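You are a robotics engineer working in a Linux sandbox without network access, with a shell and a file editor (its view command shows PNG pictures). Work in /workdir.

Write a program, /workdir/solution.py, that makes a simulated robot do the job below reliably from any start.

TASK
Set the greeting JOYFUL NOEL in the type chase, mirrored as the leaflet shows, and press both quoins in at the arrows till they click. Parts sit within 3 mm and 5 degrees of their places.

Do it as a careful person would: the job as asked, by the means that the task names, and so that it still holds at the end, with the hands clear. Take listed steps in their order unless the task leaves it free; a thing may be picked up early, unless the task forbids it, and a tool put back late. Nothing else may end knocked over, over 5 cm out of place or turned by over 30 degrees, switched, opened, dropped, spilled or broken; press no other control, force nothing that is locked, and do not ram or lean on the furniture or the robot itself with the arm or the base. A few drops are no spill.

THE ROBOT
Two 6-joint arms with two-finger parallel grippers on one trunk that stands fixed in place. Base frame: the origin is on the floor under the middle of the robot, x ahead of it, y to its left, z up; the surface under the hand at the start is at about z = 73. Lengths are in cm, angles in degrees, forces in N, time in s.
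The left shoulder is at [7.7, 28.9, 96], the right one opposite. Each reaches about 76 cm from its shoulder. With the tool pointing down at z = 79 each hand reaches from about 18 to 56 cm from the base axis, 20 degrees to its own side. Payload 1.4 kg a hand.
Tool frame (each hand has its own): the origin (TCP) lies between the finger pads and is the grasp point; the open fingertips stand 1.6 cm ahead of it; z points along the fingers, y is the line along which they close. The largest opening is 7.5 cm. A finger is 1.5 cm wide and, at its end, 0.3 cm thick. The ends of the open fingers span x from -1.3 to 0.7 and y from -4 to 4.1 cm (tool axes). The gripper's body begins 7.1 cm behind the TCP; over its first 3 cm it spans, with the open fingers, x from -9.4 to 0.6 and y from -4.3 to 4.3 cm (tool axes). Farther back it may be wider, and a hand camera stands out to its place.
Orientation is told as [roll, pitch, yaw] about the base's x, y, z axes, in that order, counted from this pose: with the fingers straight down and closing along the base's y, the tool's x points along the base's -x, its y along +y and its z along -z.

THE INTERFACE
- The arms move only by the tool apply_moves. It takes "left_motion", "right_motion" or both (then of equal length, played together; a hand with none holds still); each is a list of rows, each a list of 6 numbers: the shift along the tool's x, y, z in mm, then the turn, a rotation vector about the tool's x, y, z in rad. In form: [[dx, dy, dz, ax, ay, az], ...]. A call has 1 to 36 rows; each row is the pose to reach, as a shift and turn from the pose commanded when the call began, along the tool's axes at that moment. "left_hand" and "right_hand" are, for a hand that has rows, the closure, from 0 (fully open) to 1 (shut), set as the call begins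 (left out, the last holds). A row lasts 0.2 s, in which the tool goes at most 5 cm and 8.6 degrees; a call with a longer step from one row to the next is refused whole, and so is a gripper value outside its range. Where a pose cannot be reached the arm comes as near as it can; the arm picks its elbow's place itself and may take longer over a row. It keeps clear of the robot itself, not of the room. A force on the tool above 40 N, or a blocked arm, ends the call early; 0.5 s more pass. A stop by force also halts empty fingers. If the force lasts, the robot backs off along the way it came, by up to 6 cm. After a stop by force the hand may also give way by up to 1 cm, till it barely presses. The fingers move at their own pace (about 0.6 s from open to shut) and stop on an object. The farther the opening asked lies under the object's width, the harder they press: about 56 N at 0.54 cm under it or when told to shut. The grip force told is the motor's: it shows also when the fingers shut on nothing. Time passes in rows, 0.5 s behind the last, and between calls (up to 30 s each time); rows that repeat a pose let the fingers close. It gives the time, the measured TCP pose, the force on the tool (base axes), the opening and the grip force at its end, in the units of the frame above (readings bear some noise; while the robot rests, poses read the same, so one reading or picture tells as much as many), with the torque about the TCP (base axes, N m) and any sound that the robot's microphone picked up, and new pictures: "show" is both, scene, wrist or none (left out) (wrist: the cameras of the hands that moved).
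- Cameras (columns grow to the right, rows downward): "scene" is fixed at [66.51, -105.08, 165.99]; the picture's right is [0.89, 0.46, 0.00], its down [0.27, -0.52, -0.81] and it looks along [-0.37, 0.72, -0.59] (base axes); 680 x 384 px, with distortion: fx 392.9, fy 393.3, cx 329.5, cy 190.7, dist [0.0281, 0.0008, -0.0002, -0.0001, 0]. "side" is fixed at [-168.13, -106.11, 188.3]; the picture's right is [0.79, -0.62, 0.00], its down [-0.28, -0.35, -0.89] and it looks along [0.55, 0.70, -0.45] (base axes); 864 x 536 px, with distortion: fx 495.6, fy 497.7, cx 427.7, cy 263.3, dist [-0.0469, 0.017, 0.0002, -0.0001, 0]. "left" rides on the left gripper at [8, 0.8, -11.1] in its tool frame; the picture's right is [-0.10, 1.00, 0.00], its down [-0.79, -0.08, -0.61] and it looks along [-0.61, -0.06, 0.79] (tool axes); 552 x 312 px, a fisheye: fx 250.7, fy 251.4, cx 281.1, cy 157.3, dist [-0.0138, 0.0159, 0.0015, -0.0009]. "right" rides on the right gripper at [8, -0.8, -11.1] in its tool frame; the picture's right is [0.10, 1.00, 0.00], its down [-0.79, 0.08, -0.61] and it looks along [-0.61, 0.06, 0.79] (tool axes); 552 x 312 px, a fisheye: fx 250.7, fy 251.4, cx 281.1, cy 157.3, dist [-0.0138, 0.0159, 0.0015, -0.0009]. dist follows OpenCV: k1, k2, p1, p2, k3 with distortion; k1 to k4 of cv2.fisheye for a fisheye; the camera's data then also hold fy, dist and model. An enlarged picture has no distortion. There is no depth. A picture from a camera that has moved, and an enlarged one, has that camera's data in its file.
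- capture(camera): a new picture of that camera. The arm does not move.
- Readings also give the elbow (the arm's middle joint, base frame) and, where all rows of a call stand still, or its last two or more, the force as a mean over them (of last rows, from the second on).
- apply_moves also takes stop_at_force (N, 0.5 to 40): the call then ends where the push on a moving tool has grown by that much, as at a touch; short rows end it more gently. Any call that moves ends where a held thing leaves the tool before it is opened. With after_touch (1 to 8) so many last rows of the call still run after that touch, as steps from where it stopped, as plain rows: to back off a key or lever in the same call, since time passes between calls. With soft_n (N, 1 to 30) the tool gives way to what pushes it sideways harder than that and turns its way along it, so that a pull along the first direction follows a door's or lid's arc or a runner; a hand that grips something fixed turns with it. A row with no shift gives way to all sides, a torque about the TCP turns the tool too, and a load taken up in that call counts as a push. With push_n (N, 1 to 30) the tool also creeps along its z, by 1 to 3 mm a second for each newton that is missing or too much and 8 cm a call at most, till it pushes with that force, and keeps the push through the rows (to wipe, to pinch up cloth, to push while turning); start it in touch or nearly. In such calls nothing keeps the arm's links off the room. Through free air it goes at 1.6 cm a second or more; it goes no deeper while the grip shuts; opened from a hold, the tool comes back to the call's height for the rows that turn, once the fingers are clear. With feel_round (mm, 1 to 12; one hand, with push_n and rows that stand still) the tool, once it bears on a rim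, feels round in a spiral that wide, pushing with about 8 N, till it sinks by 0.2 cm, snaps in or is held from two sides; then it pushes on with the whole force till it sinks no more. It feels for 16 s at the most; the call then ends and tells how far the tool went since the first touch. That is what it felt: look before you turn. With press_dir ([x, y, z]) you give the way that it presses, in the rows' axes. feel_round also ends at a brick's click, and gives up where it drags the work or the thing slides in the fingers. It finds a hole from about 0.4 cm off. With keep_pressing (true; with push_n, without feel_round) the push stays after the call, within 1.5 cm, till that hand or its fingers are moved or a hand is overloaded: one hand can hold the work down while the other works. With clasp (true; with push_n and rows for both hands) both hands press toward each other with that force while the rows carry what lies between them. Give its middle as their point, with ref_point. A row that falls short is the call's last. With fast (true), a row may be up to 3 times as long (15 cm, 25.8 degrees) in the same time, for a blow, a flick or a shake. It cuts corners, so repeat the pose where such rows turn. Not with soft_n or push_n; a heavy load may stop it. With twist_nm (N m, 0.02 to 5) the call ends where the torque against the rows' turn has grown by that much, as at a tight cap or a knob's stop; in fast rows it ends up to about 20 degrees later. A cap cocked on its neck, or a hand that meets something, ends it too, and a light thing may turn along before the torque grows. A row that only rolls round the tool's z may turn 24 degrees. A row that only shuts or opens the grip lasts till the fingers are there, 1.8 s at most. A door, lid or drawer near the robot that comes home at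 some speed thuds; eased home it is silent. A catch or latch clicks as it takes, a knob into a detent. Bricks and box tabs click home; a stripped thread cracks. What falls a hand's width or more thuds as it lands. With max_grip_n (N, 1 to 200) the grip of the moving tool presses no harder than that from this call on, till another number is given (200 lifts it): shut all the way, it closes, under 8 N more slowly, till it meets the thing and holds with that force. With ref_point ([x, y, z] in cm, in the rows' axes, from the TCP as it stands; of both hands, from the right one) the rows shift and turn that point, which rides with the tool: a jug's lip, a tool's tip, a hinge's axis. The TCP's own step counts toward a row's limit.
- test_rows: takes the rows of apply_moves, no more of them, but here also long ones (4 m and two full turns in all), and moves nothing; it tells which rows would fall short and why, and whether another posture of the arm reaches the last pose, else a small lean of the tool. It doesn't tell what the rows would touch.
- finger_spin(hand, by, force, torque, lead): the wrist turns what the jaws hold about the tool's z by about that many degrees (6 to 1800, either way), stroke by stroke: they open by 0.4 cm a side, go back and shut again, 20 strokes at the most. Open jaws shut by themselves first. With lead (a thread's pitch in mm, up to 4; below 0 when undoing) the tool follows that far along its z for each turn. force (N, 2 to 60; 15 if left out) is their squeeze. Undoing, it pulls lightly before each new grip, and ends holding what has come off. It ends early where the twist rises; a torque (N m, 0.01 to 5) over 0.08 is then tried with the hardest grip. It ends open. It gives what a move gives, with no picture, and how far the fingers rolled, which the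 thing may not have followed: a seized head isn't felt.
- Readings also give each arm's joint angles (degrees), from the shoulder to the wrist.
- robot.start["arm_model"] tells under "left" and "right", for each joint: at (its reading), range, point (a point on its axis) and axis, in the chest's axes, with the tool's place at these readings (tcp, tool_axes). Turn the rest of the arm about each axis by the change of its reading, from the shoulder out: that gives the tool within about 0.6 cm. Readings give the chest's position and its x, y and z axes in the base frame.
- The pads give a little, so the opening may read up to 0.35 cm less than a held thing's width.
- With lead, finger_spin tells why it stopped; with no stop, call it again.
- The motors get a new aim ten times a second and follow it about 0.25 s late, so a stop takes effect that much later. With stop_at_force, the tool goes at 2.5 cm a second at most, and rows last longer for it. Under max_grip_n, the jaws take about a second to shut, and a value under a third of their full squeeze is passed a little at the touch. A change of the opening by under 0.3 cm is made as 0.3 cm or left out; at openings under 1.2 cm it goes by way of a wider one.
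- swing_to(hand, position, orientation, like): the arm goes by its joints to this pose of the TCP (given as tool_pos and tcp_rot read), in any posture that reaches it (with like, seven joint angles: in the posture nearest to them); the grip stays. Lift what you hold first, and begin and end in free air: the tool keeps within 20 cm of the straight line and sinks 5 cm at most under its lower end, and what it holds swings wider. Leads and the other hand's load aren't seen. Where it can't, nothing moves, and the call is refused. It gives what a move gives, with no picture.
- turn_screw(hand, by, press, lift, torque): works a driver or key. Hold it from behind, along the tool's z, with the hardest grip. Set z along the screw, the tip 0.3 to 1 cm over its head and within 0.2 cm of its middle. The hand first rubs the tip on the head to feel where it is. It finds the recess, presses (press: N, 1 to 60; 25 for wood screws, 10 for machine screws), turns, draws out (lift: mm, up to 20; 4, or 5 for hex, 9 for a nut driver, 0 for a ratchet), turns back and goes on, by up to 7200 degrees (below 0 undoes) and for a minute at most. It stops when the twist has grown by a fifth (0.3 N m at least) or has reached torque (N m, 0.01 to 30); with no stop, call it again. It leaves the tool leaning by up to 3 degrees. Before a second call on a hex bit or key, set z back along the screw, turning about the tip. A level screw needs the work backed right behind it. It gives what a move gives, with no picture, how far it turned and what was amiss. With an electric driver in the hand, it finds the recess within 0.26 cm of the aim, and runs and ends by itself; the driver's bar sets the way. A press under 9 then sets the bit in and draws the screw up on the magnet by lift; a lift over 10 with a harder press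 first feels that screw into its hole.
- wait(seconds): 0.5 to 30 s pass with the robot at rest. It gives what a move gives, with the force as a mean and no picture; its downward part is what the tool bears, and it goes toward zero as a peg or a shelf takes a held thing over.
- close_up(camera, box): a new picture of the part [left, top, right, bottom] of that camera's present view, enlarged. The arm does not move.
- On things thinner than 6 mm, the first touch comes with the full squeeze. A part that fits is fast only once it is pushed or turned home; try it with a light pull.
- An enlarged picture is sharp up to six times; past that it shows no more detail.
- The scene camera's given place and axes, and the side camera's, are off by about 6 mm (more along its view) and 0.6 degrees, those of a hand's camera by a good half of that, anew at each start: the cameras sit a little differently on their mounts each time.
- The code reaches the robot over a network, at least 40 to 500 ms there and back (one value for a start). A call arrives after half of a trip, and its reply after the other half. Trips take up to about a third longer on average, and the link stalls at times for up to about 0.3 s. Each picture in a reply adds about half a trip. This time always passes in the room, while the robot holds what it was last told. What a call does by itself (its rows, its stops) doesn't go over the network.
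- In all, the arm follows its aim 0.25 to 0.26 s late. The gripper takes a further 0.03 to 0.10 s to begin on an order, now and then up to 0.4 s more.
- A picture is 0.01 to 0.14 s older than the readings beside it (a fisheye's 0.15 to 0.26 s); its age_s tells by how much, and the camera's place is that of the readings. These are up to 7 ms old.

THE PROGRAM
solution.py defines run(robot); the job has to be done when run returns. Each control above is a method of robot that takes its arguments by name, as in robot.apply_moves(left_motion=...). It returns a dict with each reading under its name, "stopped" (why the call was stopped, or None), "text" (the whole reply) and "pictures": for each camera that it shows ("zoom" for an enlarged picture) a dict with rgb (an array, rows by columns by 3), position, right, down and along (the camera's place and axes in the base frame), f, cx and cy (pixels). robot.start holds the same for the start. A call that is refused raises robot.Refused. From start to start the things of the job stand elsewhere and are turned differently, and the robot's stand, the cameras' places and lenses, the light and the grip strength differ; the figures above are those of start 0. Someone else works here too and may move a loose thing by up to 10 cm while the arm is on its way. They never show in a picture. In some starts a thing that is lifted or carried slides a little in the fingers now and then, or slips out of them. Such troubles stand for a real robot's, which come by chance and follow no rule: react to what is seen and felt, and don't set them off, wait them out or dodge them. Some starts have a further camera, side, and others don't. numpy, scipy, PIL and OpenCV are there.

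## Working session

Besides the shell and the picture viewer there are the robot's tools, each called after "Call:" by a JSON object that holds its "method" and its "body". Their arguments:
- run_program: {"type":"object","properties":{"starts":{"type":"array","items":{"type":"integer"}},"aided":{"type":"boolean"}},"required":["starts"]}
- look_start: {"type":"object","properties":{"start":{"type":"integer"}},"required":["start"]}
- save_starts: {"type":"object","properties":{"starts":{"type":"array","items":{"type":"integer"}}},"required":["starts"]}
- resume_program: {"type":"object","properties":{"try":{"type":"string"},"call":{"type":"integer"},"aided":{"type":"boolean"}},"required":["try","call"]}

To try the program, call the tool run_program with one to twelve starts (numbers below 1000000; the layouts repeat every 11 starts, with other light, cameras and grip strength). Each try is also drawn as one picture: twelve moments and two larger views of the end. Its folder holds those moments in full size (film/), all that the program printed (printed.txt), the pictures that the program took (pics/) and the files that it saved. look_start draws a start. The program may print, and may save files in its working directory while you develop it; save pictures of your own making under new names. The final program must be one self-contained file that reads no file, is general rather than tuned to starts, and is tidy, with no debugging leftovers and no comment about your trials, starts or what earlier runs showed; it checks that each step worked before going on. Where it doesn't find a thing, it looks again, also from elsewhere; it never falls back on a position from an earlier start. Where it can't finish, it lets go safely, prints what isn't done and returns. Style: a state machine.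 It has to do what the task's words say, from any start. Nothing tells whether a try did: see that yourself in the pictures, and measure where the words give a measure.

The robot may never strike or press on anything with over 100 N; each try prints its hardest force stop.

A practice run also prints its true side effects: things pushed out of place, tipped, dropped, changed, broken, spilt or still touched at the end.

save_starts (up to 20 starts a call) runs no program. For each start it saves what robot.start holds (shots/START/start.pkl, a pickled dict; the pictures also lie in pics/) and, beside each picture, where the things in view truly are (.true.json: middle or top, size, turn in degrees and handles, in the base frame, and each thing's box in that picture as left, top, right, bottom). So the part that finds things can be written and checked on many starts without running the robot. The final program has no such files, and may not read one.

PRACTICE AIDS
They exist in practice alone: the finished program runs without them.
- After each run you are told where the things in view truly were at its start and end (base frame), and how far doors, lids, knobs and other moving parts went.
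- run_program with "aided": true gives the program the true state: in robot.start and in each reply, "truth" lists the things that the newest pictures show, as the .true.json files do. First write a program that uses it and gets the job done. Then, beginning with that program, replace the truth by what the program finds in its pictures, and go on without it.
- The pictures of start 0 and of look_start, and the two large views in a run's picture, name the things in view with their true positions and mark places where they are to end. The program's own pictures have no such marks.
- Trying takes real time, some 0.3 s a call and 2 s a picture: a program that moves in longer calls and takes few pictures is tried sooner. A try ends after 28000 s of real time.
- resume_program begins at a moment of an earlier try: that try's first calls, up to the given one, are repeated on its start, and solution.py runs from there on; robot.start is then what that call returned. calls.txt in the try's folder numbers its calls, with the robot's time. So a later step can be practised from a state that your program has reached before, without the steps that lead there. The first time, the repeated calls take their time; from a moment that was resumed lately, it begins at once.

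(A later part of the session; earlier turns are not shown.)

```bash
cd /workdir; cat src/e_bench.py; cat src/f_plan.py
```

```text
# ----------------------------------------------------------------------------------- the bench

BARS = [Body(solid, np.eye(4)) for solid in CHASE.solids]
FURNITURE = BARS + [Body(solid, np.eye(4)) for solid in CLEATS] + [Body(LEAFLET, LEAFLET_POSE)]
FIXTURES = FURNITURE + [Body(solid, np.eye(4)) for solid in (TABLE, SLAB, CHASE_BED)]
ROBOT_BASE = cuboid((-25, BODY_FRONT - 2), (-75, 75), (-18, -9))


class Part:
    def __init__(self, shape, pose, certainty, legible=True):
        self.shape, self.pose, self.certainty, self.legible = shape, pose, certainty, legible
        self.slot, self.inspected, self.failures = None, False, 0

    @property
    def doubtful(self):
        return self.shape is QUOIN or self.certainty < 0.6 or not self.legible

    @property
    def looks(self):
        """The shape to fit to pictures: a plain one as long as the printing face hasn't been seen."""
        return self.shape if self.legible else self.shape.plain

    def gap(self, point):
        return gaps(np.array([point]), [Body(self.shape.hull, self.pose)])[0]


class Bench:
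    """The parts that have been seen and are not in a hand."""

    def __init__(self):
        self.parts = []

    def loose(self, shape=None):
        return [part for part in self.parts if part.slot is None and shape in (None, part.shape)]

    def astray(self, shape):
        """A loose part of that shape that lies in or on the chase, if there is one."""
        return next((part for part in self.loose(shape) if over_chase(part.pose[:3, 3])), None)

    def missing(self):
        return Counter(slot.shape for slot in FORME) - Counter(part.shape for part in self.parts)

    def remove(self, part):
        self.parts = [other for other in self.parts if other is not part]

    def bodies(self, without=None):
        return [Body(part.shape.hull, part.pose) for part in self.parts if part is not without]

    def obstacles(self, arm, without=None):
        return FIXTURES + [Body(ROBOT_BASE, arm.model.root())] + self.bodies(without)

    def update(self, view, chosen=None):
        """Follows the chosen part and the loose ones that should show in full, and enters new ones."""
        known, fits = [part for part in self.parts if part.slot], []
        for part in self.loose():
            others = self.bodies(part) + BARS
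            exposed = part is chosen or exposure(view, part.shape, part.pose, others) > 0.85
            if exposed and scale_at(view, part.pose) > 10:
                fit = track(view, part.shape, part.pose, others)
                if fit.score > GOOD_FIT:
                    fits.append(fit)
                elif fit.score < 0.15 and part.legible:
                    part.certainty *= 0.3
                if fit.score > 0.8 and (part.shape.printed or part.inspected):
                    known.append(part)
        self.parts = [part for part in self.parts if part.slot or part.certainty > 0.12]
        for fit in fits + find_parts(view, lambda point: all(part.gap(point) > 0.8 for part in known)):
            self.note(view, fit)

    def seek_blank(self, views, shape, middle):
        """Enters a part of that shape where one lies near the middle with its face hidden or in
        shadow, and takes that face to be on the side that the views show less."""
        bodies = FURNITURE + self.bodies()
        guesses = [find_blank(view, shape.plain, middle, bodies) for view in views]
        fits = [fit_views(views, shape.plain, guess.pose @ turn(Y, roll * DEG), bodies)
                for guess in guesses if guess and guess.score > GOOD_FIT for roll in (0, 45, 90, 135)]
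        fit = max(fits, key=credit, default=None)
        if fit and fit.score > 0.55 and all(part.gap(fit.pose[:3, 3]) > 0.2 for part in self.parts):
            facing = [unit(carry(inv(fit.pose), view.eye[:3, 3]))[Z] for view in views]
            pose = fit.pose @ FACE_DOWN if max(facing) > -min(facing) else fit.pose
            self.parts.append(Part(shape, pose, 0.3, legible=False))

    def turn_over(self, view, part):
        """Takes the face of a part to be on its far side, since the near one shows no ink."""
        fit = track(view, part.looks, part.pose, self.bodies(part) + BARS)
        if fit.score > GOOD_FIT:
            part.pose, part.certainty = fit.pose @ FACE_DOWN, 0.3

    def note(self, view, fit):
        """Enters a fit unless a surer one has shown a part in its place."""
        new = Part(fit.shape, fit.pose, credit(fit) * fit.in_view * min(scale_at(view, fit.pose) / 25, 1.5) ** 0.5)
        rivals = [old for old in self.parts if min(old.gap(new.pose[:3, 3]), new.gap(old.pose[:3, 3])) < 0.4]
        if all(old.slot is None and (old.certainty < new.certainty or not old.legible) for old in rivals):
            same = [old for old in rivals if old.shape is new.shape]
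            if same:
                same[0].pose, same[0].certainty, new = new.pose, new.certainty, same[0]
                new.legible |= faces(view, new.pose)
            self.parts = [old for old in self.parts if old not in rivals] + [new]


def gaps(points, bodies):
    """The distance from each point to the nearest body's box, below zero inside it."""
    least = np.full(points.shape[:-1], 20.0)
    if not least.size:
        return least
    flat = points.reshape(-1, 3)
    low, high = flat.min(0) - 6, flat.max(0) + 6
    for solid, pose in bodies:
        corners = carry(pose, solid.corners)
        if (corners.max(0) > low).all() and (corners.min(0) < high).all():
            beyond = np.abs((flat - carry(pose, solid.middle)) @ pose[:3, :3]) - solid.half
            gap = np.linalg.norm(np.maximum(beyond, 0), axis=1) + np.minimum(beyond.max(1), 0)
            least = np.minimum(least, gap.reshape(least.shape))
    return least


def hand_points(opening):
    """Points on the hand, in the TCP's frame, and the room that each needs round it."""
    points = list(HAND_BULK)
    for z in (1.6, 1.0, 0.3, -0.5, -1.5, -3.1, -4.6):
        front, thick = (np.interp(-z, -FINGER[:, 0], FINGER[:, k]) for k in (1, 2))
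        room = 0.1 + 0.05 * (TIP[Z] - z)
        for x in np.linspace(FINGER_BACK, front, 3 if z > 0 else 5):
            points += [((x, side * (opening / 2 + y), z), room) for side in (1, -1) for y in (0, thick)]
    return tuple(map(np.array, zip(*points)))


def shape_points(shape):
    return grid(*[np.linspace(-h, h, 2 + int(h)) for h in shape.half])


def clearance(tcps, opening, bodies, load=None):
    """The room left round the hand, and round the points that it carries, at each TCP pose."""
    points, room = hand_points(opening)
    if load is not None:
        points, room = np.r_[points, load], np.r_[room, np.zeros(len(load))]
    return (gaps(carry(tcps, points), bodies) - room).min(-1)


def raised(q, height):
    """The joint angles with the hand that much higher, and nearer where its reach needs that."""
    tcp = forward(q)
    inward = -unit(tcp[:3, 3] * (1, 1, 0))
    qs = inverse(shift(UP * height + np.arange(0, 13, 2)[:, None] * inward) @ tcp)
    return np.clip(qs[np.argmax(joint_room(qs) > 0)], JOINT_LOW, JOINT_HIGH)


def route(arm, goal, bodies, opening, load=None):
    """Waypoints from where the arm is to the goal's joint angles that keep clear of the bodies."""
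    def room(waypoints):
        qs = np.concatenate([np.linspace(a, b, 2 + int(np.abs(b - a).max() / (2.5 * DEG)))
                             for a, b in zip([arm.q] + waypoints, waypoints)])
        return clearance(arm.model.pose(qs), opening, bodies, load).min()

    need = min(1.2, clearance(arm.model.pose(np.array([arm.q, goal])), opening, bodies, load).min() - 0.1)
    routes = [[goal]]
    for height in (2, 5, 9, 14):
        ends = [raised(q, height) for q in (arm.q, goal)]
        middle = (ends[0] + ends[1]) / 2
        routes += [[raised((arm.q + goal) / 2, height), goal], ends + [goal],
                   [ends[0], raised(middle, height), ends[1], goal]]
    return next((r for r in routes if room(r) > need), None) or max(routes, key=room)


def viewpoints(arm, target, bodies):
    """Joint angles from which the camera faces the target, each with its line of sight."""
    yaw, pitch, reach = grid(np.arange(0, 360, 15) * DEG, np.arange(-35, 56, 10) * DEG,
                             (18, 21, 24, 28, 32)).T
    attitude, ray = tool_attitude(yaw, pitch), np.array([-np.sin(15 * DEG), 0, np.cos(15 * DEG)])
    sights = carry(attitude, ray) * reach[:, None]
    tcps = shift(target - sights - carry(attitude, arm.mount[:3, 3])) @ attitude
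    qs = arm.model.joints(tcps)
    good = (joint_room(qs) > 0) & (unit(sights)[:, Z] < -0.4)
    good[good] = clearance(tcps[good], MAX_OPENING, bodies) > 1.5
    good &= carry(tcps, TIP)[:, Z] > 5
    return qs[good], sights[good]


def viewpoint(arm, target, bodies, bearings=None, slant=25 * DEG, reach=27):
    """The cost and joint angles of the viewpoint nearest to a view of one of these bearings, that
    slant and that reach."""
    qs, sights = viewpoints(arm, target, bodies)
    if not len(qs):
        return np.inf, None
    if bearings is None:
        off = np.arccos(-unit(sights)[:, Z]) - slant
    else:
        wanted = carry(turn(Z, bearings) @ turn(Y, -slant), -UP)
        off = np.arccos(np.clip(unit(sights) @ wanted.T, -1, 1)).min(1)
    costs = (off / (15 * DEG)) ** 2 + ((np.linalg.norm(sights, axis=1) - reach) / 5) ** 2
    costs += 0.4 * np.abs(qs - arm.q).max(1)
    return costs.min(), qs[costs.argmin()]

# ------------------------------------------------------------------------------------ planning

HOVER = 4.5
FINGER_GAP = 0.87        # left between a block and its neighbour for the finger that sets it
RELEASE = 0.5            # how much wider than a part the fingers open in the chase, at least
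PITCH_STEP = 5 * DEG
SPOTS = grid((-21.5, -26), np.arange(-28, 29, 8), (TABLE_TOP,))
Pick = namedtuple("Pick", "cost arm part grip hold opening")
Drop = namedtuple("Drop", "cost pose into_slot")


def penalty(room, ample, weight):
    """A cost that grows as the room falls under what is ample, and forbids where there is none."""
    return np.where(room < 0, np.inf, weight * np.maximum(1 - room / ample, 0))


def tight_penalty(room, ample, weight):
    """The same, where a little too little room is allowed as a last resort."""
    return penalty(np.maximum(room, 0), ample, weight) + 2 * (room < 0) + penalty(room + 0.2, 0.2, 3)


def reach_cost(arm, tcps, slack=0.0):
    qs = arm.model.joints(np.stack([tcps, shift(0, 0, HOVER) @ tcps]), rounds=2)
    shunned = sum(np.abs(qs[0] - q).max(-1) < 12 * DEG for q in arm.shunned)
    return penalty(joint_room(qs).min(0) + slack, 12 * DEG, 0.3) + 0.6 * shunned


def cheapest(costs, extra, batch=100):
    """The least cost and its index, where the extra cost is worked out only as far as needed."""
    order, best = np.argsort(costs, axis=None), (np.inf, None)
    for first in range(0, min(np.isfinite(costs).sum(), 60 * batch), batch):
        index = np.unravel_index(order[first:first + batch], costs.shape)
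        if costs[index][0] >= best[0]:
            break
        total = costs[index] + extra(index)
        if total.min() < best[0]:
            best = total.min(), tuple(i[total.argmin()] for i in index)
    return best


def grip_width(shape, grip):
    return 2 * shape.hull.half[np.abs(grip[..., :3, Y]).argmax(-1)]


def tilt_costs(shape):
    """The steps of pitch by which a part may be let go askew, to fall flat, and their costs."""
    return {k: 0.25 * abs(k) for k in ((-1, 0, 1) if shape is QUOIN else (0,) if shape is RULE else range(-2, 3))}


class Grips:
    """The ways to hold a shape, indexed by closing direction, pitch and place of the fingertips,
    and the poses in which it can be set down on the table, indexed by face, spot and direction.
    A rule that has fallen on its side can be righted only by standing it on its end."""

    def __init__(self, shape, arms):
        closings = turn(Z, np.array((90, 270) if shape is RULE else (0, 90, 180, 270)) * DEG)
        closings = np.r_[closings, shift(shape.hull.middle) @ turn(X, np.array((90, -90)) * DEG)]
        attitudes = closings[:, None] @ tool_attitude(0, np.arange(-np.pi, np.pi, PITCH_STEP))
        along, aside, depth = grid((0, -2.5, 2.5, -5, 5) if shape is RULE else (0,),
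                                   (0,) if shape is RULE else (0.2, 0.7, -0.3),
                                   (0.6, 0.3, 0.0, -0.3, -0.6)).T
        self.poses = (shift(np.outer(along, (0, 1, 0))) @ attitudes[:, :, None]
                      @ shift(np.c_[aside, 0 * depth, depth] - TIP))
        self.widths = grip_width(shape, attitudes[:, 0])
        self.costs = np.array([self.hold_cost(shape, p, w) for p, w in zip(self.poses, self.widths)])
        rests = np.array([UPRIGHT, *(ON_ENDS if shape is RULE else ON_SIDES)])
        rests = shift(-np.outer(lowest_point(shape, rests), UP)) @ rests
        self.rests = (shift(SPOTS)[:, None] @ turn(Z, np.arange(0, 360, 15) * DEG) @ rests[:, None, None])
        self.rests = self.rests.reshape(len(rests), -1, 4, 4)
        self.ground = np.array([[self.ground_cost(rest @ p, w) for p, w in zip(self.poses, self.widths)]
                                for rest in rests])
        self.reach = np.array([self.reach_table(arm, attitudes @ shift(-TIP)) for arm in arms])

    @staticmethod
    def hold_cost(shape, poses, width):
        """Small pads, long levers and a finger on the printing face make a hold dear."""
        cell, on_face = 0.15, shape.printed and abs(poses[0, 0, Z, Y]) > 0.5
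        solid = shape.hull if on_face else shape.solids[0]
        pad = grid(np.arange(FINGER_BACK - cell / 2, -3, -cell), (0,), np.arange(TIP[Z] - cell / 2, -1, -cell))
        pad = pad[pad[:, X] > np.interp(-pad[:, Z], -FINGER[:, 0], FINGER[:, 1])]
        pads = [carry(poses, pad + (0, side * (width / 2 - 0.02), 0)) for side in (1, -1)]
        touching = np.all([(p @ solid.normals.T < solid.offsets).all(-1) for p in pads], 0)
        middle = (np.mean(pads, 0) * touching[..., None]).sum(-2) / np.maximum(touching.sum(-1), 1)[..., None]
        bulk = gaps(carry(poses, np.array([p for p, _ in HAND_BULK])), [Body(shape.hull, np.eye(4))])
        spare = touching.sum(-1) * cell ** 2 - 0.7
        return (penalty(spare, 1.6, 0.8) + penalty(spare, 0.2, 0.7) + penalty(bulk.min(-1) - 0.7, 1, 0)
                + 0.1 * np.linalg.norm(middle, axis=-1) + 1.0 * on_face)

    @staticmethod
    def ground_cost(tcps, width):
        points, room = hand_points(width + 1.5)
        return penalty((carry(tcps, points)[..., Z] - room).min(-1) - 0.05, 0.4, 0.4)

    def reach_table(self, arm, attitudes):
        table = np.full(self.rests.shape[:2] + attitudes.shape[:2], np.inf)
        corners = np.array([(9.1, 0, -10.3), (-9.4, -4.5, -7.1), (-9.4, 4.5, -7.1), (-4.4, 0, -22)])
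        for face, rests in enumerate(self.rests):
            usable = np.isfinite(self.ground[face]).any(-1)
            tcps = rests[:, None] @ attitudes[usable]
            room = gaps(carry(tcps, corners), [Body(SLAB, np.eye(4))])
            table[face][:, usable] = reach_cost(arm, tcps) + penalty(room.min(-1) - 1, 2, 0.2)
        return table


class Planner:
    """Finds the cheapest chain of picks, with stops on the table between, that ends in a slot.
    A pick costs 1; tight joints, little room and weak holds cost extra."""

    def __init__(self, arms, bench):
        self.arms, self.bench, self.tables = arms, bench, {}
        self.slot = self.grips = self.rest_values = self.hold_values = None

    def slot_poses(self):
        """The poses in which the part may be let go in the chase, and their costs."""
        shape, pose = self.slot.shape, self.slot.pose
        gap = FINGER_GAP if shape.name in LETTERS else 0.0
        heights = np.arange(0, 1.3 if shape is QUOIN else 0.6, 0.25)
        spins = turn(Z, np.array((0, np.pi) if shape.two_way else (0,)))
        poses = shift(np.outer(heights, UP) - (0, gap, 0))[:, None] @ pose @ spins
        costs = 0.5 * heights + np.clip(4 * (heights - 0.5), 0, 1.2)
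        return poses.reshape(-1, 4, 4), np.repeat(costs, len(spins))

    def slot_costs(self, arm, grips, slack=0.0):
        """For each grip the cost of setting the part in the chase in each of the slot's poses."""
        poses, costs = self.slot_poses()
        tcps = poses @ grips[:, None]
        steep = np.arccos(-tcps[..., Z, Z].clip(-1, 1))
        costs = costs + reach_cost(arm, tcps, 15 * DEG * slack) + np.maximum(steep - 30 * DEG, 0)
        widths = np.broadcast_to(grip_width(self.slot.shape, grips)[:, None], costs.shape)
        bodies = self.bench.obstacles(arm, self.bench.astray(self.slot.shape))
        for width in np.unique(widths):
            some = np.isfinite(costs) & (widths == width)
            room = np.minimum(*[clearance(tcps[some], width + more, bodies) for more in (0, RELEASE)])
            costs[some] += penalty(room + slack, 0.15 + slack, 0.2)
        return costs

    def aim(self, slot):
        """Works out what is still to pay from each hold, and from each pose on the table."""
        self.slot, solid = slot, slot.shape.solids[0]
        if solid not in self.tables:
            self.tables[solid] = Grips(slot.shape, self.arms)
        grips = self.grips = self.tables[solid]
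        direct = np.full((len(self.arms),) + grips.costs.shape, np.inf)
        for costs, arm in zip(direct, self.arms):
            some = np.isfinite(grips.costs) & (grips.poses[..., Z, Z] < -0.4)
            costs[some] = self.slot_costs(arm, grips.poses[some]).min(-1)
        spine = np.outer(np.linspace(-1, 1, 5), (0, slot.shape.half[Y], 0))
        others = [Body(SLAB, shift(3, 0, 0))] + self.bench.bodies()
        crowded = penalty(gaps(carry(grips.rests, spine), others).min(-1) - 5.5, 5, 0.4)
        shaky = 3 * (grips.rests[..., Z, 3] > 5)
        self.hold_values = direct
        for _ in range(3):
            picks = (grips.ground + grips.costs + self.hold_values[:, None]).min(-1)
            self.rest_values = 1 + crowded + shaky + (grips.reach + picks[:, :, None]).min((0, 3, 4))
            drops = (grips.reach + self.rest_values[..., None, None]).min(2)
            drops = (drops[..., None] + grips.ground).min(1)
            self.hold_values = np.min([direct] + [np.roll(drops, k, 2) + cost
                                                  for k, cost in tilt_costs(slot.shape).items()], 0)

    def best_pick(self, part):
        """The best pick of a part. The fingers may meet it askew, and turn it square as they shut."""
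        grips, best = self.grips, Pick(np.inf, None, part, None, None, None)
        rolls, yaws = grid((0, -10, 10, -20, 20), (0, -12, 12, -24, 24)).T * DEG
        pose = levelled(part.shape, part.pose)
        for arm, values in zip(self.arms, self.hold_values):
            some = np.isfinite(values + grips.costs) & ((pose @ grips.poses)[..., Z, Z] < -0.1)
            if not some.any():
                continue
            holds = grips.poses[some]
            tcps = (pose @ holds)[:, None]
            pivots = shift(carry(tcps, TIP))
            level = np.cross(tcps[..., :3, Y], UP)
            skews = Rotation.from_rotvec((unit(level) * rolls[:, None] + UP * yaws[:, None]).reshape(-1, 3))
            tcps = pivots @ frame(skews.as_matrix()).reshape(-1, len(rolls), 4, 4) @ inv(pivots) @ tcps
            costs = 1 + (values + grips.costs)[some][:, None] + 6 * np.abs(rolls) + 3 * np.abs(yaws)
            costs += reach_cost(arm, tcps)
            widths = grip_width(part.shape, holds)

            def room_costs(index):
                return self.opening_costs(arm, part, pose, tcps[index], widths[index[0]])

            cost, index = cheapest(costs, lambda index: room_costs(index)[0].min(0))
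            if cost < best.cost:
                room, openings = room_costs(tuple(np.array(index)[:, None]))
                best = Pick(cost, arm, part, inv(pose) @ tcps[index], holds[index[0]],
                            openings[room.argmin(), 0])
        return best

    def still_good(self, pick, tcp):
        """Whether a pick can be made at this TCP pose, now that its part has been seen closely."""
        room = clearance(tcp, pick.opening, self.bench.obstacles(pick.arm, pick.part))
        return room > -0.25 and joint_room(pick.arm.model.joints(tcp)) > -2 * DEG

    def opening_costs(self, arm, part, pose, tcps, widths):
        """For a few openings, the cost of the room round the fingers as they come down."""
        openings = np.minimum(widths + np.array([0.6, 1.2, 2.2, 3.4])[:, None], MAX_OPENING)
        costs = np.zeros(openings.shape)
        way = shift(approach(tcps) * np.array([0, 1.5])[:, None, None]) @ tcps
        for opening in np.unique(openings):
            some, which = np.nonzero(openings == opening)
            around = clearance(way[:, which], opening, self.bench.obstacles(arm, part)).min(0)
            astride = clearance(way[:, which], opening, [Body(part.shape.hull, pose)]).min(0)
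            costs[some, which] = tight_penalty(around, 0.45, 0.5) + tight_penalty(astride - 0.2, 0.65, 0.3)
        return costs, openings

    def best_drop(self, arm, hold, into_slot=True):
        """Where to put the part that the arm holds with this TCP pose in the part's frame: in
        its slot, else on a face that suits the next pick, else anyhow."""
        shape, costs = self.slot.shape, self.slot_costs(arm, hold[None], slack=0.15)[0]
        if into_slot and np.isfinite(costs.min()):
            return Drop(costs.min(), self.slot_poses()[0][costs.argmin()], True)
        steps, extra = zip(*tilt_costs(shape).items())
        tilts = frame(Rotation.from_rotvec(np.outer(steps, hold[:3, Y]) * PITCH_STEP).as_matrix())
        drop = self.table_drop(arm, hold, self.grips.rests[:, :, None] @ tilts,
                               np.minimum(self.rest_values, 12)[..., None] + extra)
        if drop.pose is None:
            attitudes = tool_attitude(*grid(np.arange(0, 360, 30), np.arange(-30, 51, 5)).T * DEG) @ inv(hold)
            poses = shift(SPOTS)[:, None] @ frame(attitudes[:, :3, :3])
            drop = self.table_drop(arm, hold, poses, 5 * lean_of(poses) - poses[..., Z, Z], 1.5)
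        return drop

    def table_drop(self, arm, hold, poses, costs, most_fall=0.0):
        shape = self.slot.shape
        poses = shift((TABLE_TOP - lowest_point(shape, poses))[..., None] * UP) @ poses
        fall = np.clip(TABLE_TOP + 0.8 - carry(poses @ hold, TIP)[..., Z], 0, most_fall)
        poses = shift(fall[..., None] * UP) @ poses
        opening, bodies = grip_width(shape, hold) + 1.5, self.bench.obstacles(arm)

        def room_costs(index):
            around = gaps(carry(poses[index], shape_points(shape)), self.bench.bodies()).min(-1)
            hand = clearance(poses[index] @ hold, opening, bodies)
            return penalty(hand + 0.25, 0.65, 0.6) + penalty(around - 1, 1, 0.2)

        cost, index = cheapest(costs + fall + reach_cost(arm, poses @ hold, 2 * DEG), room_costs)
        return Drop(cost, None if index is None else poses[index], False)

    def way_in(self, arm, hold, goal):
        """TCP poses that lead the held part from over its channel to just past the goal. Its place
        is least sure along the camera's line of sight, so where the channel has a wall that way,
        one lower edge is dipped in first and slid up to the wall, and the part is righted there."""
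        shape, tcp = self.slot.shape, goal @ hold
        on_rim = shift(0, 0, CHASE_TOP - lowest_point(shape, goal)) @ goal
        sight = np.cross(tcp[:3, Y].round(), UP)
        ways = sorted((sight, -sight), key=lambda way: -way @ tcp[:3, Z])
        for way in ways if shape is RULE or shape is not QUOIN and sight[X] else ():
            half = np.abs(way @ goal[:3, :3]) @ shape.half
            edge = shift(on_rim[:3, 3] + half * way - shape.half * UP)
            tilt = from_step(np.r_[0, 0, 0, np.cross(UP, way) * (0.3 / half + 1.5 * DEG)])
            steps = np.outer((-0.55, -0.55, 0.45, 0.45, 0.15), way) + np.outer((0.45, -0.5, -0.5, -0.5, -0.5), UP)
            tcps = shift(steps) @ np.array([edge @ tilt @ inv(edge) @ on_rim] * 3 + [on_rim, goal]) @ hold
            room = clearance(tcps[:3], grip_width(shape, hold), self.bench.obstacles(arm))
            if room.min() > -0.1 and joint_room(arm.model.joints(tcps)).min() > -2 * DEG:
                return tcps
        return shift([(0, 0, 0.45), (0, 0.25 * (shape is QUOIN), -0.5)]) @ np.array([on_rim, goal]) @ hold

    def release(self, arm, hold):
        """The opening with which to let go in the chase: wide where there is room, lest a finger
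        drag the part up again."""
        openings = grip_width(self.slot.shape, hold) + np.array([1.6, 1.1, RELEASE])
        room = np.array([clearance(arm.tcp, opening, self.bench.obstacles(arm)) for opening in openings])
        return openings[np.argmax(room > min(room[-1], 0) - 0.02)]

    def best_poke(self, part, point, force, opening=0.0):
        """The arm and TCP pose with which the fingertips best stand at the point, beside or on a
        part, and push with that force."""
        yaw, pitch = grid((0, 180), np.arange(-30, 51, 5)).T * DEG
        attitudes = tool_attitude(yaw, pitch)
        corners = carry(attitudes, [(FINGER_BACK, 0, TIP[Z]), (FINGER[0, 1], 0, TIP[Z])])
        towards_back = np.clip(pitch / (20 * DEG), -1, 1)[:, None]
        lowest = corners.mean(1) + towards_back * (corners[:, 0] - corners[:, 1]) / 2
        lowest[:, Z] = corners[..., Z].min(1)
        tcps, choices = shift(point - lowest) @ attitudes, []
        for arm in self.arms:
            room = clearance(tcps, opening, self.bench.obstacles(arm, part))
            costs = reach_cost(arm, tcps) + penalty(room + 0.2, 0.3, 0.5)
            for k in np.flatnonzero(np.isfinite(costs)):
                q = arm.model.joints(tcps[k])
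                aim = arm.pushing(q, force)
                cost = costs[k] + 2 * np.abs(aim - q).max() + 0.15 * np.abs(q - arm.q).max() + 0.5 * abs(pitch[k])
                choices.append((cost + penalty(joint_room(aim), DEG, 0), arm, tcps[k]))
        return min(choices, key=lambda choice: choice[0], default=(np.inf, None, None))


def above(tcp, height=HOVER):
    return shift(approach(tcp) * height) @ tcp


def approach(tcps):
    """The way, square to the closing direction and as upright as may be, by which a hand leaves."""
    closing = tcps[..., :3, Y]
    return unit(UP - closing * closing[..., Z:])


def levelled(shape, pose, ground=True, limit=5 * DEG):
    """A measured pose, made level if it nearly is, and then set on the ground."""
    if lean_of(pose) < limit * (0.4 if shape is RULE else 1):
        axis = pose[:3, np.abs(pose[Z, :3]).argmax()]
        normal = np.cross(axis * np.sign(axis[Z]), UP)
        pose = frame(Rotation.from_rotvec(unit(normal) * lean_of(pose)).as_matrix() @ pose[:3, :3], pose[:3, 3])
    points = carry(pose, shape_points(shape))
    sunk = (ground_height(points) - points[:, Z]).max()
    return shift(0, 0, sunk if ground and abs(sunk) < 0.6 and lean_of(pose) < DEG else 0) @ pose
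```

```bash
cd /workdir; cat dev/inject4.py; cat dev/shim.py; cat src/hooks.py; cat dev/sum.py
```

```text
# ---- development: let go of parts at random places on the way, to practise the recovery
_travel0, RNG, LAST = Job.travel, [], [None]
def _travel(job, arm, goal, opening=None, load=None):
    if not RNG: RNG.append(np.random.default_rng(int(abs(sum(job.arms[0].lens['position'])) * 1000)))
    if load is not None and LAST[0] != (id(job.slot), job.picks):
        LAST[0] = (id(job.slot), job.picks)
        if RNG[0].random() < (0.3 if job.picks < 5 else 0.1):
            way = [arm.q] + route(arm, goal, job.bench.obstacles(arm), arm.opening, load)
            qs = np.concatenate([np.linspace(a, b, 2 + int(np.abs(b - a).max() / (4 * DEG)))[1:] for a, b in zip(way, way[1:])])
            k = max(1, int(len(qs) * RNG[0].random() ** 0.7))
            arm.move(list(qs[:k]), pause=0)
            trace('   *** let go', describe(job.part.shape, arm.tcp @ inv(job.hold)))
            arm.move(list(qs[k - 1:k + 2]), opening=min(arm.opening + 1.0, 7.5), pause=2); arm.grip(0)
            raise Interrupted('test')
    _travel0(job, arm, goal, opening, load)
Job.travel = _travel

# ---- development: restore the state of an earlier try (RESUME = run, picture, slots done, first state)
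def run(robot):
    robot.start = dict(robot.start, **robot.wait(seconds=0.5))
    robot.start['pictures'] = {n: robot.capture(camera=n)['pictures'][n] for n in ('left', 'right')}
    job = Job(robot)
    D = pickle.load(open('/workdir/runs/' + RESUME[0] + '/log.pkl', 'rb'))
    e = [e for e in D['log'] if e['kind'] == 'pic' and e['n'] == RESUME[1]][0]
    SH = {'rule': RULE, 'quoin': QUOIN, **LETTERS}
    for a in job.arms:
        d = D['arms'][a.name]
        a.model.base, a.model.errors, a.mount, a.read_mount = d['base'], d['errors'], d['mount'], d['read_mount']
        a.model.sights = [Sight(*s) for s in d['sights']][:25]
        if a.name == e['arm']: job.active = a
    job.unready, job.tour, job.undone = [], [], FORME[RESUME[2]:]
    for name, pose, c, placed in e['parts']:
        p = Part(SH[name], pose, c); job.bench.parts.append(p)
        if placed:
            p.slot = min(FORME, key=lambda s: np.linalg.norm((s.pose - pose)[:3, 3]))
            if p.slot is job.undone[0]: job.part, job.slot = p, p.slot; job.planner.aim(p.slot)
    def begin():
        for a in job.arms: a.anchor()
        return getattr(job, RESUME[3])
    job.begin = begin
    if len(RESUME) > 4: del job.undone[RESUME[4]:]
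    job.run()


# ---- development hooks
import pickle, time, traceback
np.set_printoptions(linewidth=200, suppress=True, precision=2)
LOG = []
MMD = np.array([10, 10, 10, 57.3, 57.3, 57.3])
JOB = None
def trace(*a):
    with open('trace.txt', 'a') as f: print(*a, file=f)
def _wrap(cls, name, after):
    f = getattr(cls, name)
    def g(self, *a, **k):
        r = f(self, *a, **k); after(self, r, *a, **k); return r
    setattr(cls, name, g)
def describe(shape, pose):
    return '%s(%.2f,%.2f,%.2f|%.0f t%.0f)' % (shape.name, *pose[:3, 3], np.arctan2(-pose[0, 1], pose[1, 1]) / DEG, np.arccos(np.clip(pose[2, 2], -1, 1)) / DEG)
def att(T):
    return '(%.1f,%.1f,%.1f y%.0f p%.0f r%.0f)' % (*carry(T, TIP), np.degrees(np.arctan2(-T[0, 1], T[1, 1])), np.degrees(np.arctan2(-T[2, 0], -T[2, 2])), np.degrees(np.arcsin(T[2, 1])))
def world_step(A, B):
    return np.r_[B[:3, 3] - A[:3, 3], Rotation.from_matrix(B[:3, :3] @ A[:3, :3].T).as_rotvec()] * MMD
NP = [0]
def _pic(arm, pic, box):
    NP[0] += 1
    ok, jpg = cv2.imencode('.png', pic['rgb'])
    LOG.append(dict(kind='pic', n=NP[0], arm=arm.name, q=arm.q.copy(), png=jpg, pic={k: v for k, v in pic.items() if k != 'rgb'}, opening=arm.opening, eye=arm.tcp @ arm.mount, mount=arm.mount, t=arm.reply['time'], fits=[],
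                    parts=[(p.shape.name, p.pose, p.certainty, p.slot is not None) for p in JOB.bench.parts]))
_wrap(Arm, 'picture', _pic)
def lastpic(): return next(e for e in LOG[::-1] if e['kind'] == 'pic')
_send0 = Arm.send
REASON = ['']
_anchor0 = Arm.anchor
def _anchor(arm, *a):
    REASON[0] = ' | '.join(l[:200] for l in arm.reply.get('text', '').splitlines() if not l.startswith(('left_', 'right_', 'chest', 'time'))); _anchor0(arm, *a)
Arm.anchor = _anchor
def _send(arm, aims, opening=None, **k):
    try: _send0(arm, aims, opening, **k)
    except Interrupted as e:
        trace('   INTERRUPTED', e, 'open', arm.opening, att(arm.tcp), (arm.q / DEG).round(), REASON[0]); raise
    finally:
        LOG.append(dict(kind='move', arm=arm.name, q=arm.q.copy(), aims=np.array(aims), t=arm.reply['time'], state=STATE[0], tcp=arm.tcp, opening=arm.opening, text=arm.reply['text'], force=arm.reply[arm.name + '_force']))
    snd = [l for l in arm.reply['text'].splitlines() if 'heard' in l]
    if snd: trace('   SOUND', snd)
    if STATE[0] in VERBOSE: trace('     move t%.1f n%d' % (arm.reply['time'], len(aims)), att(arm.tcp), 'z%.2f' % carry(arm.tcp, TIP)[2], 'w%.2f' % arm.opening, 'F', arm.reply[arm.name + '_force'], 'lag', (arm.aim - arm.q) / DEG)
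Arm.send = _send
VERBOSE = ()
_settle0 = Arm.settle
def _settle(arm, goal, tol=0.25, opening=None):
    n = len(LOG); _settle0(arm, goal, tol, opening)
    if STATE[0] == 'insert' or len(LOG) - n > 2: trace('   settle', len(LOG) - n, world_step(goal, arm.tcp), 'droop', arm.droop / DEG)
Arm.settle = _settle
def _slide(arm, r, *poses, **k):
    if STATE[0] in ('insert', 'put_down') and k.get('pace', 1) < 1: trace('   slide', world_step(poses[-1], arm.tcp), 'part z %.2f' % (arm.tcp @ inv(JOB.hold))[2, 3])
_wrap(Arm, 'slide', _slide)
def _grip(arm, r, opening): trace('   grip %.2f -> %.2f' % (opening, arm.opening), arm.reply[arm.name + '_grip_force'])
_wrap(Arm, 'grip', _grip)
_learn = Arm.learn
def learn(arm, view, chase):
    before = to_step(chase.pose); eye = inv(chase.pose) @ view.eye; lastpic()['fits'].append(('chase', inv(view.eye) @ chase.pose, chase.score)); _learn(arm, view, chase)
    if STATE[0] not in ('get_ready', 'survey', 'search'): trace('   learn #%d' % NP[0], arm.name[0], 's%.2f v%.2f' % (chase.score, chase.in_view), before * MMD, '->', to_step(view.eye @ inv(eye)) * MMD)
Arm.learn = learn
_track = track
def track(view, shape, guess, *a, **k):
    import sys
    fit = _track(view, shape, guess, *a, **k)
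    if sys._getframe(1).f_code.co_name != 'update':
        lastpic()['fits'].append((shape.name, inv(view.eye) @ fit.pose, fit.score)); lastpic()['guess'] = inv(view.eye) @ guess
        trace('   track #%d' % NP[0], shape.name, 's%.2f v%.2f' % (fit.score, fit.in_view), world_step(guess, fit.pose))
    return fit
_fit_held = fit_held
def fit_held(view, shape, seat):
    fit = _fit_held(view, shape, seat)
    lastpic()['fits'].append((shape.name, inv(view.eye) @ fit.pose, fit.score)); lastpic()['guess'] = inv(view.eye) @ seat
    trace('   held #%d' % NP[0], shape.name, 's%.1f' % fit.score, world_step(seat, fit.pose))
    return fit
def _check(job, pose, view, part):
    if pose is not None: trace('   CHECK', job.part.shape.name, world_step(job.slot.pose, pose)[:5], 'lean %.1f' % (lean_of(pose) / DEG))
_wrap(Job, 'measure', _check)
STATE = ['']
def _run(job):
    global JOB
    JOB, state = job, job.begin
    t0 = time.time()
    try:
        while state:
            n = STATE[0] = state.__name__
            extra = ''
            if n == 'take': extra = '%s %s %.1f %s open %.1f' % (describe(job.part.shape, job.part.pose), job.pick.arm.name, job.pick.cost, att(job.part.pose @ job.pick.grip), job.pick.opening) + ' SKEW' * int(distance(job.pick.grip, job.pick.hold)[1] > .01)
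            if n in ('insert', 'put_down'): extra = '%s %s cost %.1f' % (describe(job.part.shape, job.drop.pose), att(job.drop.pose @ job.hold), job.drop.cost)
            if n in ('inspect', 'lost'): extra = describe(job.part.shape, job.part.pose) + ' %.2f' % job.part.certainty
            if n == 'search': extra = str([s.name for s in job.bench.missing()])
            if n == 'choose' and job.slot is None: extra = ' '.join(describe(p.shape, p.pose) + '%.2f' % p.certainty for p in job.bench.parts)
            if n != 'choose' or extra: trace(n.upper(), 't%.0f #%d' % (max(a.reply['time'] for a in job.arms), NP[0]), extra)
            try: state = state()
            except Interrupted as e: state = job.recover; trace('   interrupted:', e)
    except Exception:
        trace(traceback.format_exc()); print(traceback.format_exc())
    trace('END real %.0f s, %d pictures, %d moves' % (time.time() - t0, NP[0], len(LOG) - NP[0]))
    pickle.dump(dict(log=LOG, arms={a.name: dict(base=a.model.base, errors=a.model.errors, mount=a.mount, read_mount=a.read_mount, sights=[tuple(s) for s in a.model.sights]) for a in job.arms},
                     parts=[(p.shape.name, p.pose, p.certainty) for p in job.bench.parts]), open('log.pkl', 'wb'))
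Job.run = _run
def _way(pl, r, arm, hold, goal): trace('   way', len(r), att(r[0]))
_wrap(Planner, 'way_in', _way)
# sum.py RUN : one-line-per-event digest of anything unusual
import sys,glob,re
for d in sorted(glob.glob(f'/workdir/runs/{sys.argv[1]}*')):
    L=open(d+'/trace.txt').read().splitlines(); out=[]; hops=0; n=0; cur=''; chk=[]
    for i,l in enumerate(L):
        w=l.split()
        if not w: continue
        if w[0]=='TAKE': n+=1; cur=w[3].split('(')[0]
        if w[0]=='INSERT':
            k=0
            for m in L[i+1:]:
                if not m.startswith(' '): break
                k+=m.strip().startswith('settle')
            if k>1: out.append(f'{cur}:{k}hops{w[2]}')
        if w[0] in('LOST','RECOVER','REJECT','FINISH') or w[0]=='PRESS' and cur!='quoin' or w[0]=='SEARCH' and '[]' not in l: out.append(w[0]+w[2]+(''.join(w[3:]) if w[0]=='SEARCH' else ':'+cur))
        if w[0]=='INTERRUPTED' or w[0]=='interrupted:': out.append(' '.join(w[:6]))
        if w[0]=='SOUND' and 'snap' not in l: out.append(l.strip())
        if w[0]=='held':
            v=[float(x) for x in re.findall(r'-?\d+\.\d*',l[l.index('['):])]; s=float(w[3][1:])
            if max(abs(v[0]),abs(v[2]))>4 or abs(v[4])>4 or s<3: out.append(f'held{w[1]}:{w[2]} s{s:.0f}({v[0]:.0f},{v[2]:.0f},{v[4]:.0f})')
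        if w[0]=='CHECK' and l.startswith(' '):
            v=[float(x) for x in re.findall(r'-?\d+\.\d*',l[l.index('['):])]
            if w[1]!='quoin': chk.append(v)
            else: out.append('q(%.0f,%.0f)'%(v[2],v[5]))
        if 'Error' in l: out.append(l)
    print(d.split('/')[-1],n,'picks;',L[-1][4:30],'| chk |y|%.1f z%.1f..%.1f lean%.1f |'%(max(abs(v[1]) for v in chk),min(v[2] for v in chk),max(v[2] for v in chk),max(v[5] for v in chk)) if chk else '',' '.join(out))
```

```bash
cd /workdir; for r in 038_start242009 038_start286000; do grep -n -A14 "let go rule" runs/$r/trace.txt | cut -c1-190 | head -40; wc -l runs/$r/calls.txt; head -3 runs/$r/calls.txt | cut -c1-200; done
```

```text
180:   *** let go rule(2.02,7.66,7.60|-135 t18)
181-   grip 0.00 -> 0.00 42.7
182-   interrupted: test
183-RECOVER t673 #67 
184-DROPPED t674 #67 
185-LOST t674 #67 rule(1.78,6.28,10.54|-145 t15) 0.72
186-SEARCH t674 #67 ['rule']
187-INSPECT t730 #73 rule(4.56,12.54,0.29|75 t89) 0.30
188-   learn #74 l s0.76 v0.70 [ 0.38 -0.56  0.11  0.06  0.21 -0.03] -> [ 0.2  -0.43 -0.02  0.03  0.16 -0.04]
189-LOST t739 #74 rule(4.56,12.54,0.29|75 t89) 0.04
190-SEARCH t739 #74 ['rule']
191-INSPECT t782 #79 rule(4.14,12.59,1.31|77 t98) 0.30
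192-   learn #80 l s0.79 v0.77 [ 0.03  0.2  -0.09  0.17  0.12  0.03] -> [ 0.01  0.18 -0.07  0.13  0.1   0.02]
193-LOST t794 #80 rule(4.14,12.59,1.31|77 t98) 0.04
194-SEARCH t794 #80 ['rule']
525 runs/038_start242009/calls.txt
1 0.8 s swing_to
2 4.7 s apply_moves
3 5.5 s swing_to
236:   *** let go rule(4.03,10.18,5.71|22 t4)
237-   grip 0.00 -> 0.00 43.0
238-   interrupted: test
239-RECOVER t900 #92 
240-DROPPED t902 #92 
241-LOST t902 #92 rule(3.00,6.49,9.16|14 t3) 0.66
242-SEARCH t902 #92 ['rule']
243-   INTERRUPTED True open 7.47 (-34.3,-25.5,14.1 y4 p-6 r-7) [  1. -11. 136.  60.   8.  -5.] right hand out of reach, approached as far as the arm can: row 12 (row 12: the arm would meet 
244-   interrupted: True
245-RECOVER t1969 #189 
246-GET_READY t1971 #189 
247-SURVEY t1971 #189 
248-SEARCH t1971 #189 ['rule']
249-   INTERRUPTED True open 7.46 (-34.6,39.6,11.4 y-6 p-6 r1) [  5.  -5. 137.  55.  -3.   8.] left hand out of reach, approached as far as the arm can: row 12 (row 12: the arm would meet th
250-   interrupted: True
837 runs/038_start286000/calls.txt
1 0.8 s swing_to
2 4.8 s apply_moves
3 5.6 s swing_to
```

```bash
cd /workdir; cat src/d_arm.py; sed -n 1,196p src/b_shapes.py | grep -n -E "plain|ON_ENDS|ON_SIDES|FACE_DOWN|UPRIGHT"
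```

```text
# ---------------------------------------------------------------------------------------- arms

WIDE_BOX = [141, 0, 421, 240]
FISHEYE_SIZE = np.array([552, 312])
Sight = namedtuple("Sight", "q tcp information")


class ArmModel:
    """Where an arm truly is for its read joint angles, learnt from its camera's views of the
    chase: the place of its base, small errors in each link, its sag and its encoders' gains."""

    LINK_DOUBT = np.array([[0.2] * 3 + [4 * DEG if k == axis else 0.5 * DEG for k in (X, Y, Z)]
                           for axis in AXES])
    DOUBT = np.r_[30, 30, 1.5, 0.5 * DEG, 0.5 * DEG, 20 * DEG, LINK_DOUBT.ravel(), [2 * DEG] * 4, [0.01] * 6]

    def __init__(self, base):
        self.base, self.errors, self.sights = base, np.zeros(len(self.DOUBT)), []

    def pose(self, q, errors=None):
        errors = self.errors if errors is None else errors
        links = from_step(errors[..., :42].reshape(-1, 6)).reshape(errors.shape[:-1] + (7, 4, 4))
        slopes = np.cumsum(q[..., 1:4], -1) - (0, FOREARM_BEND, 0)
        loads = np.cumsum((np.sin(slopes) * (0.8, 0.47, 0.08))[..., ::-1], -1)[..., ::-1]
        q = q + errors[..., 46:] * (q - (JOINT_LOW + JOINT_HIGH) / 2)
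        q[..., 1:4] += errors[..., 42:45] * loads
        q[..., 4] += errors[..., 45] * 0.06 * np.sin(q[..., 4])
        T = self.base @ links[..., 0, :, :]
        for k, axis in enumerate(AXES):
            T = T @ turn(axis, q[..., k]) @ (links[..., k + 1, :, :] @ LINKS[k])
        return T

    def root(self):
        return self.base @ from_step(self.errors[:6])

    def joints(self, T, rounds=4):
        """The read joint angles at which the TCP truly has the pose(s)."""
        nominal = inv(self.root()) @ T
        for _ in range(rounds):
            q = inverse(nominal)
            nominal = forward(q) @ inv(self.pose(q)) @ T
        return inverse(nominal)

    def learn(self, q, tcp, information):
        """Takes in a TCP pose that was measured against the chase."""
        spread = 30 * np.linalg.inv(information + 1e-3 * np.eye(6)) + np.diag([0.02] * 3 + [1e-3] * 3) ** 2
        self.sights.append(Sight(q, tcp, np.linalg.inv(spread)))
        qs, tcps, weights = map(np.array, zip(*self.sights))
        nudges = np.r_[np.zeros((1, len(self.DOUBT))), 1e-5 * np.eye(len(self.DOUBT))]
        for tolerance in (1e6, 1e3, 100, 30, 30):
            seen = self.pose(qs[:, None], self.errors + nudges) @ inv(tcps)[:, None]
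            steps = to_step(seen.reshape(-1, 4, 4)).reshape(len(qs), -1, 6)
            misses, J = steps[:, 0], (steps[:, 1:] - steps[:, :1]) / 1e-5
            misfit = np.einsum("ni,nij,nj->n", misses, weights, misses)
            trust = 1 / (1 + misfit / tolerance) ** 2 if len(qs) > 3 else np.ones(len(qs))
            pulls = J @ weights * trust[:, None, None]
            self.errors = self.errors - np.linalg.solve(
                np.einsum("nai,nbi->ab", pulls, J) + stiffness_of(self.DOUBT),
                np.einsum("nai,ni->a", pulls, misses) + self.errors / self.DOUBT ** 2)


class Interrupted(Exception):
    """The robot ended a motion early."""


def camera_pose(picture):
    axes = np.array([picture[key] for key in ("right", "down", "along")]).T
    return frame(Rotation.from_matrix(axes).as_matrix(), picture["position"])


class Arm:
    """One arm with its gripper and camera. Its joints trail their aim by friction, so q is what
    they read and aim is what they were told."""

    def __init__(self, robot, name, work):
        self.robot, self.name, self.side = robot, name, 1 if name == "left" else -1
        self.shoulder = shift(robot.start["chest position"]) @ shift(6, 30 * self.side, 0)
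        self.model = ArmModel(inv(work) @ self.shoulder)
        self.clicks = 0
        self.read(robot.start)
        self.aim, self.droop, self.shunned = self.q, np.zeros(6), []
        self.lens = robot.start["pictures"][name]
        self.read_mount = inv(self.shoulder @ forward(self.q)) @ camera_pose(self.lens)
        self.mount = self.read_mount

    @property
    def tcp(self):
        return self.model.pose(self.q)

    def read(self, reply):
        turned = Rotation.from_euler("xyz", reply[self.name + "_tcp_rot"], degrees=True)
        tcp = inv(self.shoulder) @ frame(turned.as_matrix(), reply[self.name + "_tool_pos"]) @ DOWNWARD
        q = inverse(tcp)
        q[1:4] = np.array(reply[self.name + "_joint angles"])[[1, 3, 4]] * DEG
        self.q, self.opening = blend(q, 0.04 * DEG, tcp), reply[self.name + "_grip_width"]
        self.reply = reply
        self.listen(reply)

    def listen(self, reply):
        """Counts the clicks of quoins that go home, less the pops of those that come loose again."""
        heard = " ".join(line for line in reply.get("text", "").splitlines() if line.startswith("heard"))
        self.clicks += heard.count("snap") + heard.count("click") - heard.count("pop")

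    def anchor(self, rise=0.0):
        """Gives the arm an absolute aim at, or just above, where it is."""
        aim = inverse(shift(0, 0, rise) @ forward(self.q))
        tcp = self.shoulder @ forward(aim) @ inv(DOWNWARD)
        angles = Rotation.from_matrix(tcp[:3, :3]).as_euler("xyz", degrees=True)
        try:
            self.read(self.robot.swing_to(hand=self.name, position=tcp[:3, 3].tolist(),
                                          orientation=angles.tolist()))
            self.aim = aim
        except self.robot.Refused:
            self.aim = self.q

    def send(self, aims, opening=None):
        """Plays the joint aims as rows, one each 0.2 s."""
        hand = {} if opening is None else {self.name + "_hand": float(np.clip(1 - opening / MAX_OPENING, 0, 1))}
        for first in range(0, len(aims), 36):
            part = np.clip(aims[first:first + 36], JOINT_LOW - 1.5 * DEG, JOINT_HIGH + 2.5 * DEG)
            rows = to_step(inv(forward(self.aim)) @ forward(part)) * (10, 10, 10, 1, 1, 1)
            try:
                self.read(self.robot.apply_moves(**{self.name + "_motion": rows.tolist()}, **hand))
                trouble = self.reply["stopped"] or "out of reach" in self.reply["text"]
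            except self.robot.Refused as refusal:
                trouble = refusal
            if trouble:
                self.anchor()
                raise Interrupted(trouble)
            self.aim = part[-1]

    def aims_along(self, waypoints, pace):
        """Aims that take the joints through the waypoints, leading each by its friction."""
        aims, q, aim = [], self.q, self.aim
        for goal in waypoints:
            lead = np.where(np.abs(goal - q) > 0.03 * DEG, np.sign(goal - q) * JOINT_FRICTION,
                            np.clip(aim - q - self.droop, -JOINT_FRICTION, JOINT_FRICTION))
            line = forward(np.linspace(aim, goal + lead + self.droop, 9))
            length, angle = distance(line[:-1], line[1:])
            count = int(8 * max(length.max() / pace, angle.max() / min(5 * pace, 7.5) / DEG)) + 1
            aims += list(np.linspace(aim, goal + lead + self.droop, count + 1)[1:])
            q, aim = goal, aims[-1]
        return aims

    def move(self, waypoints, pace=4.0, opening=None, pause=1):
        aims = self.aims_along(waypoints, pace)
        self.send(aims + aims[-1:] * pause, opening)

    def slide(self, *poses, pace=1.0):
        self.move(self.line(*poses), pace)

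    def line(self, *poses):
        """Waypoints on straight lines from the TCP through the poses."""
        start, points = self.tcp, []
        for goal in poses:
            step = to_step(inv(start) @ goal)
            count = int(np.linalg.norm(step[:3]) / 1.5) + 1
            points += [start @ from_step(step * k / count) for k in range(1, count + 1)]
            start = goal
        qs = self.model.joints(np.array(points))
        if joint_room(qs).min() < -8 * DEG:
            raise Interrupted("out of reach")
        return list(qs)

    def settle(self, goal, tolerance=0.25, opening=None):
        """Goes to the pose through free air, making up for the joints' droop if it falls short."""
        for _ in range(4):
            waypoints = self.line(goal)
            self.move(waypoints, 1.0, opening)
            if np.linalg.norm((self.tcp - goal)[:3, 3] * (1, 1, 0.7)) < tolerance:
                break
            self.droop = np.clip(self.droop + 0.4 * (waypoints[-1] - self.q), -1.5 * DEG, 1.5 * DEG)

    def grip(self, opening):
        self.send([self.aim] * (2 + int(abs(opening - self.opening) / 2)), opening)

    def ramp(self, aim):
        """Shifts the aim gently, to build up a push or to take it back."""
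        self.send(list(np.linspace(self.aim, aim, 9)[1:]) + [aim])

    def pushing(self, q, force):
        """The aim at which the TCP, held at q, pushes with that force (work frame, N)."""
        wrench = np.r_[np.asarray(force, float) @ self.model.pose(q)[:3, :3] / 100, 0, 0, 0]
        torque = wrench @ tool_jacobian(q)
        return q + torque / JOINT_SPRING + np.clip(torque / JOINT_SPRING, -JOINT_FRICTION, JOINT_FRICTION)

    def box_around(self, point, half):
        """The part of the camera's view, that many pixels to each side of a point in the TCP's frame."""
        seen = carry(inv(self.mount), point)
        angle = np.arctan2(np.hypot(*seen[:2]), seen[Z])
        middle = unit(seen[:2]) * angle * self.lens["f"] + (self.lens["cx"], self.lens["cy"])
        middle = np.clip(middle, half, FISHEYE_SIZE - half)
        return [int(v) for v in np.r_[middle - half, middle + half]]

    def picture(self, box):
        """An enlarged picture. Pictures are older than the readings, so the arm first has to rest."""
        for _ in range(4):
            before = self.q
            self.read(self.robot.wait(seconds=0.5))
            if distance(forward(before), forward(self.q))[0] < 0.3:
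                break
        reply = self.robot.close_up(camera=self.name, box=box)
        picture = reply["pictures"]["zoom"]
        self.listen(reply)
        self.q = blend(self.q, 0.1 * DEG, inv(self.shoulder) @ camera_pose(picture) @ inv(self.read_mount))
        return picture

    def look(self, box=WIDE_BOX):
        picture = self.picture(box)
        return View(picture, self.tcp @ self.mount, moved(inv(self.mount), hand_bodies(self.opening)))

    def learn(self, view, chase):
        """Improves the arm's model by a fit of the chase in the newest view, and the view by it."""
        self.model.learn(self.q, inv(chase.pose) @ view.eye @ inv(self.mount), chase.information)
        view.eye = self.tcp @ self.mount
101:        self.plain = Shape(name, solids) if outlines else self
```

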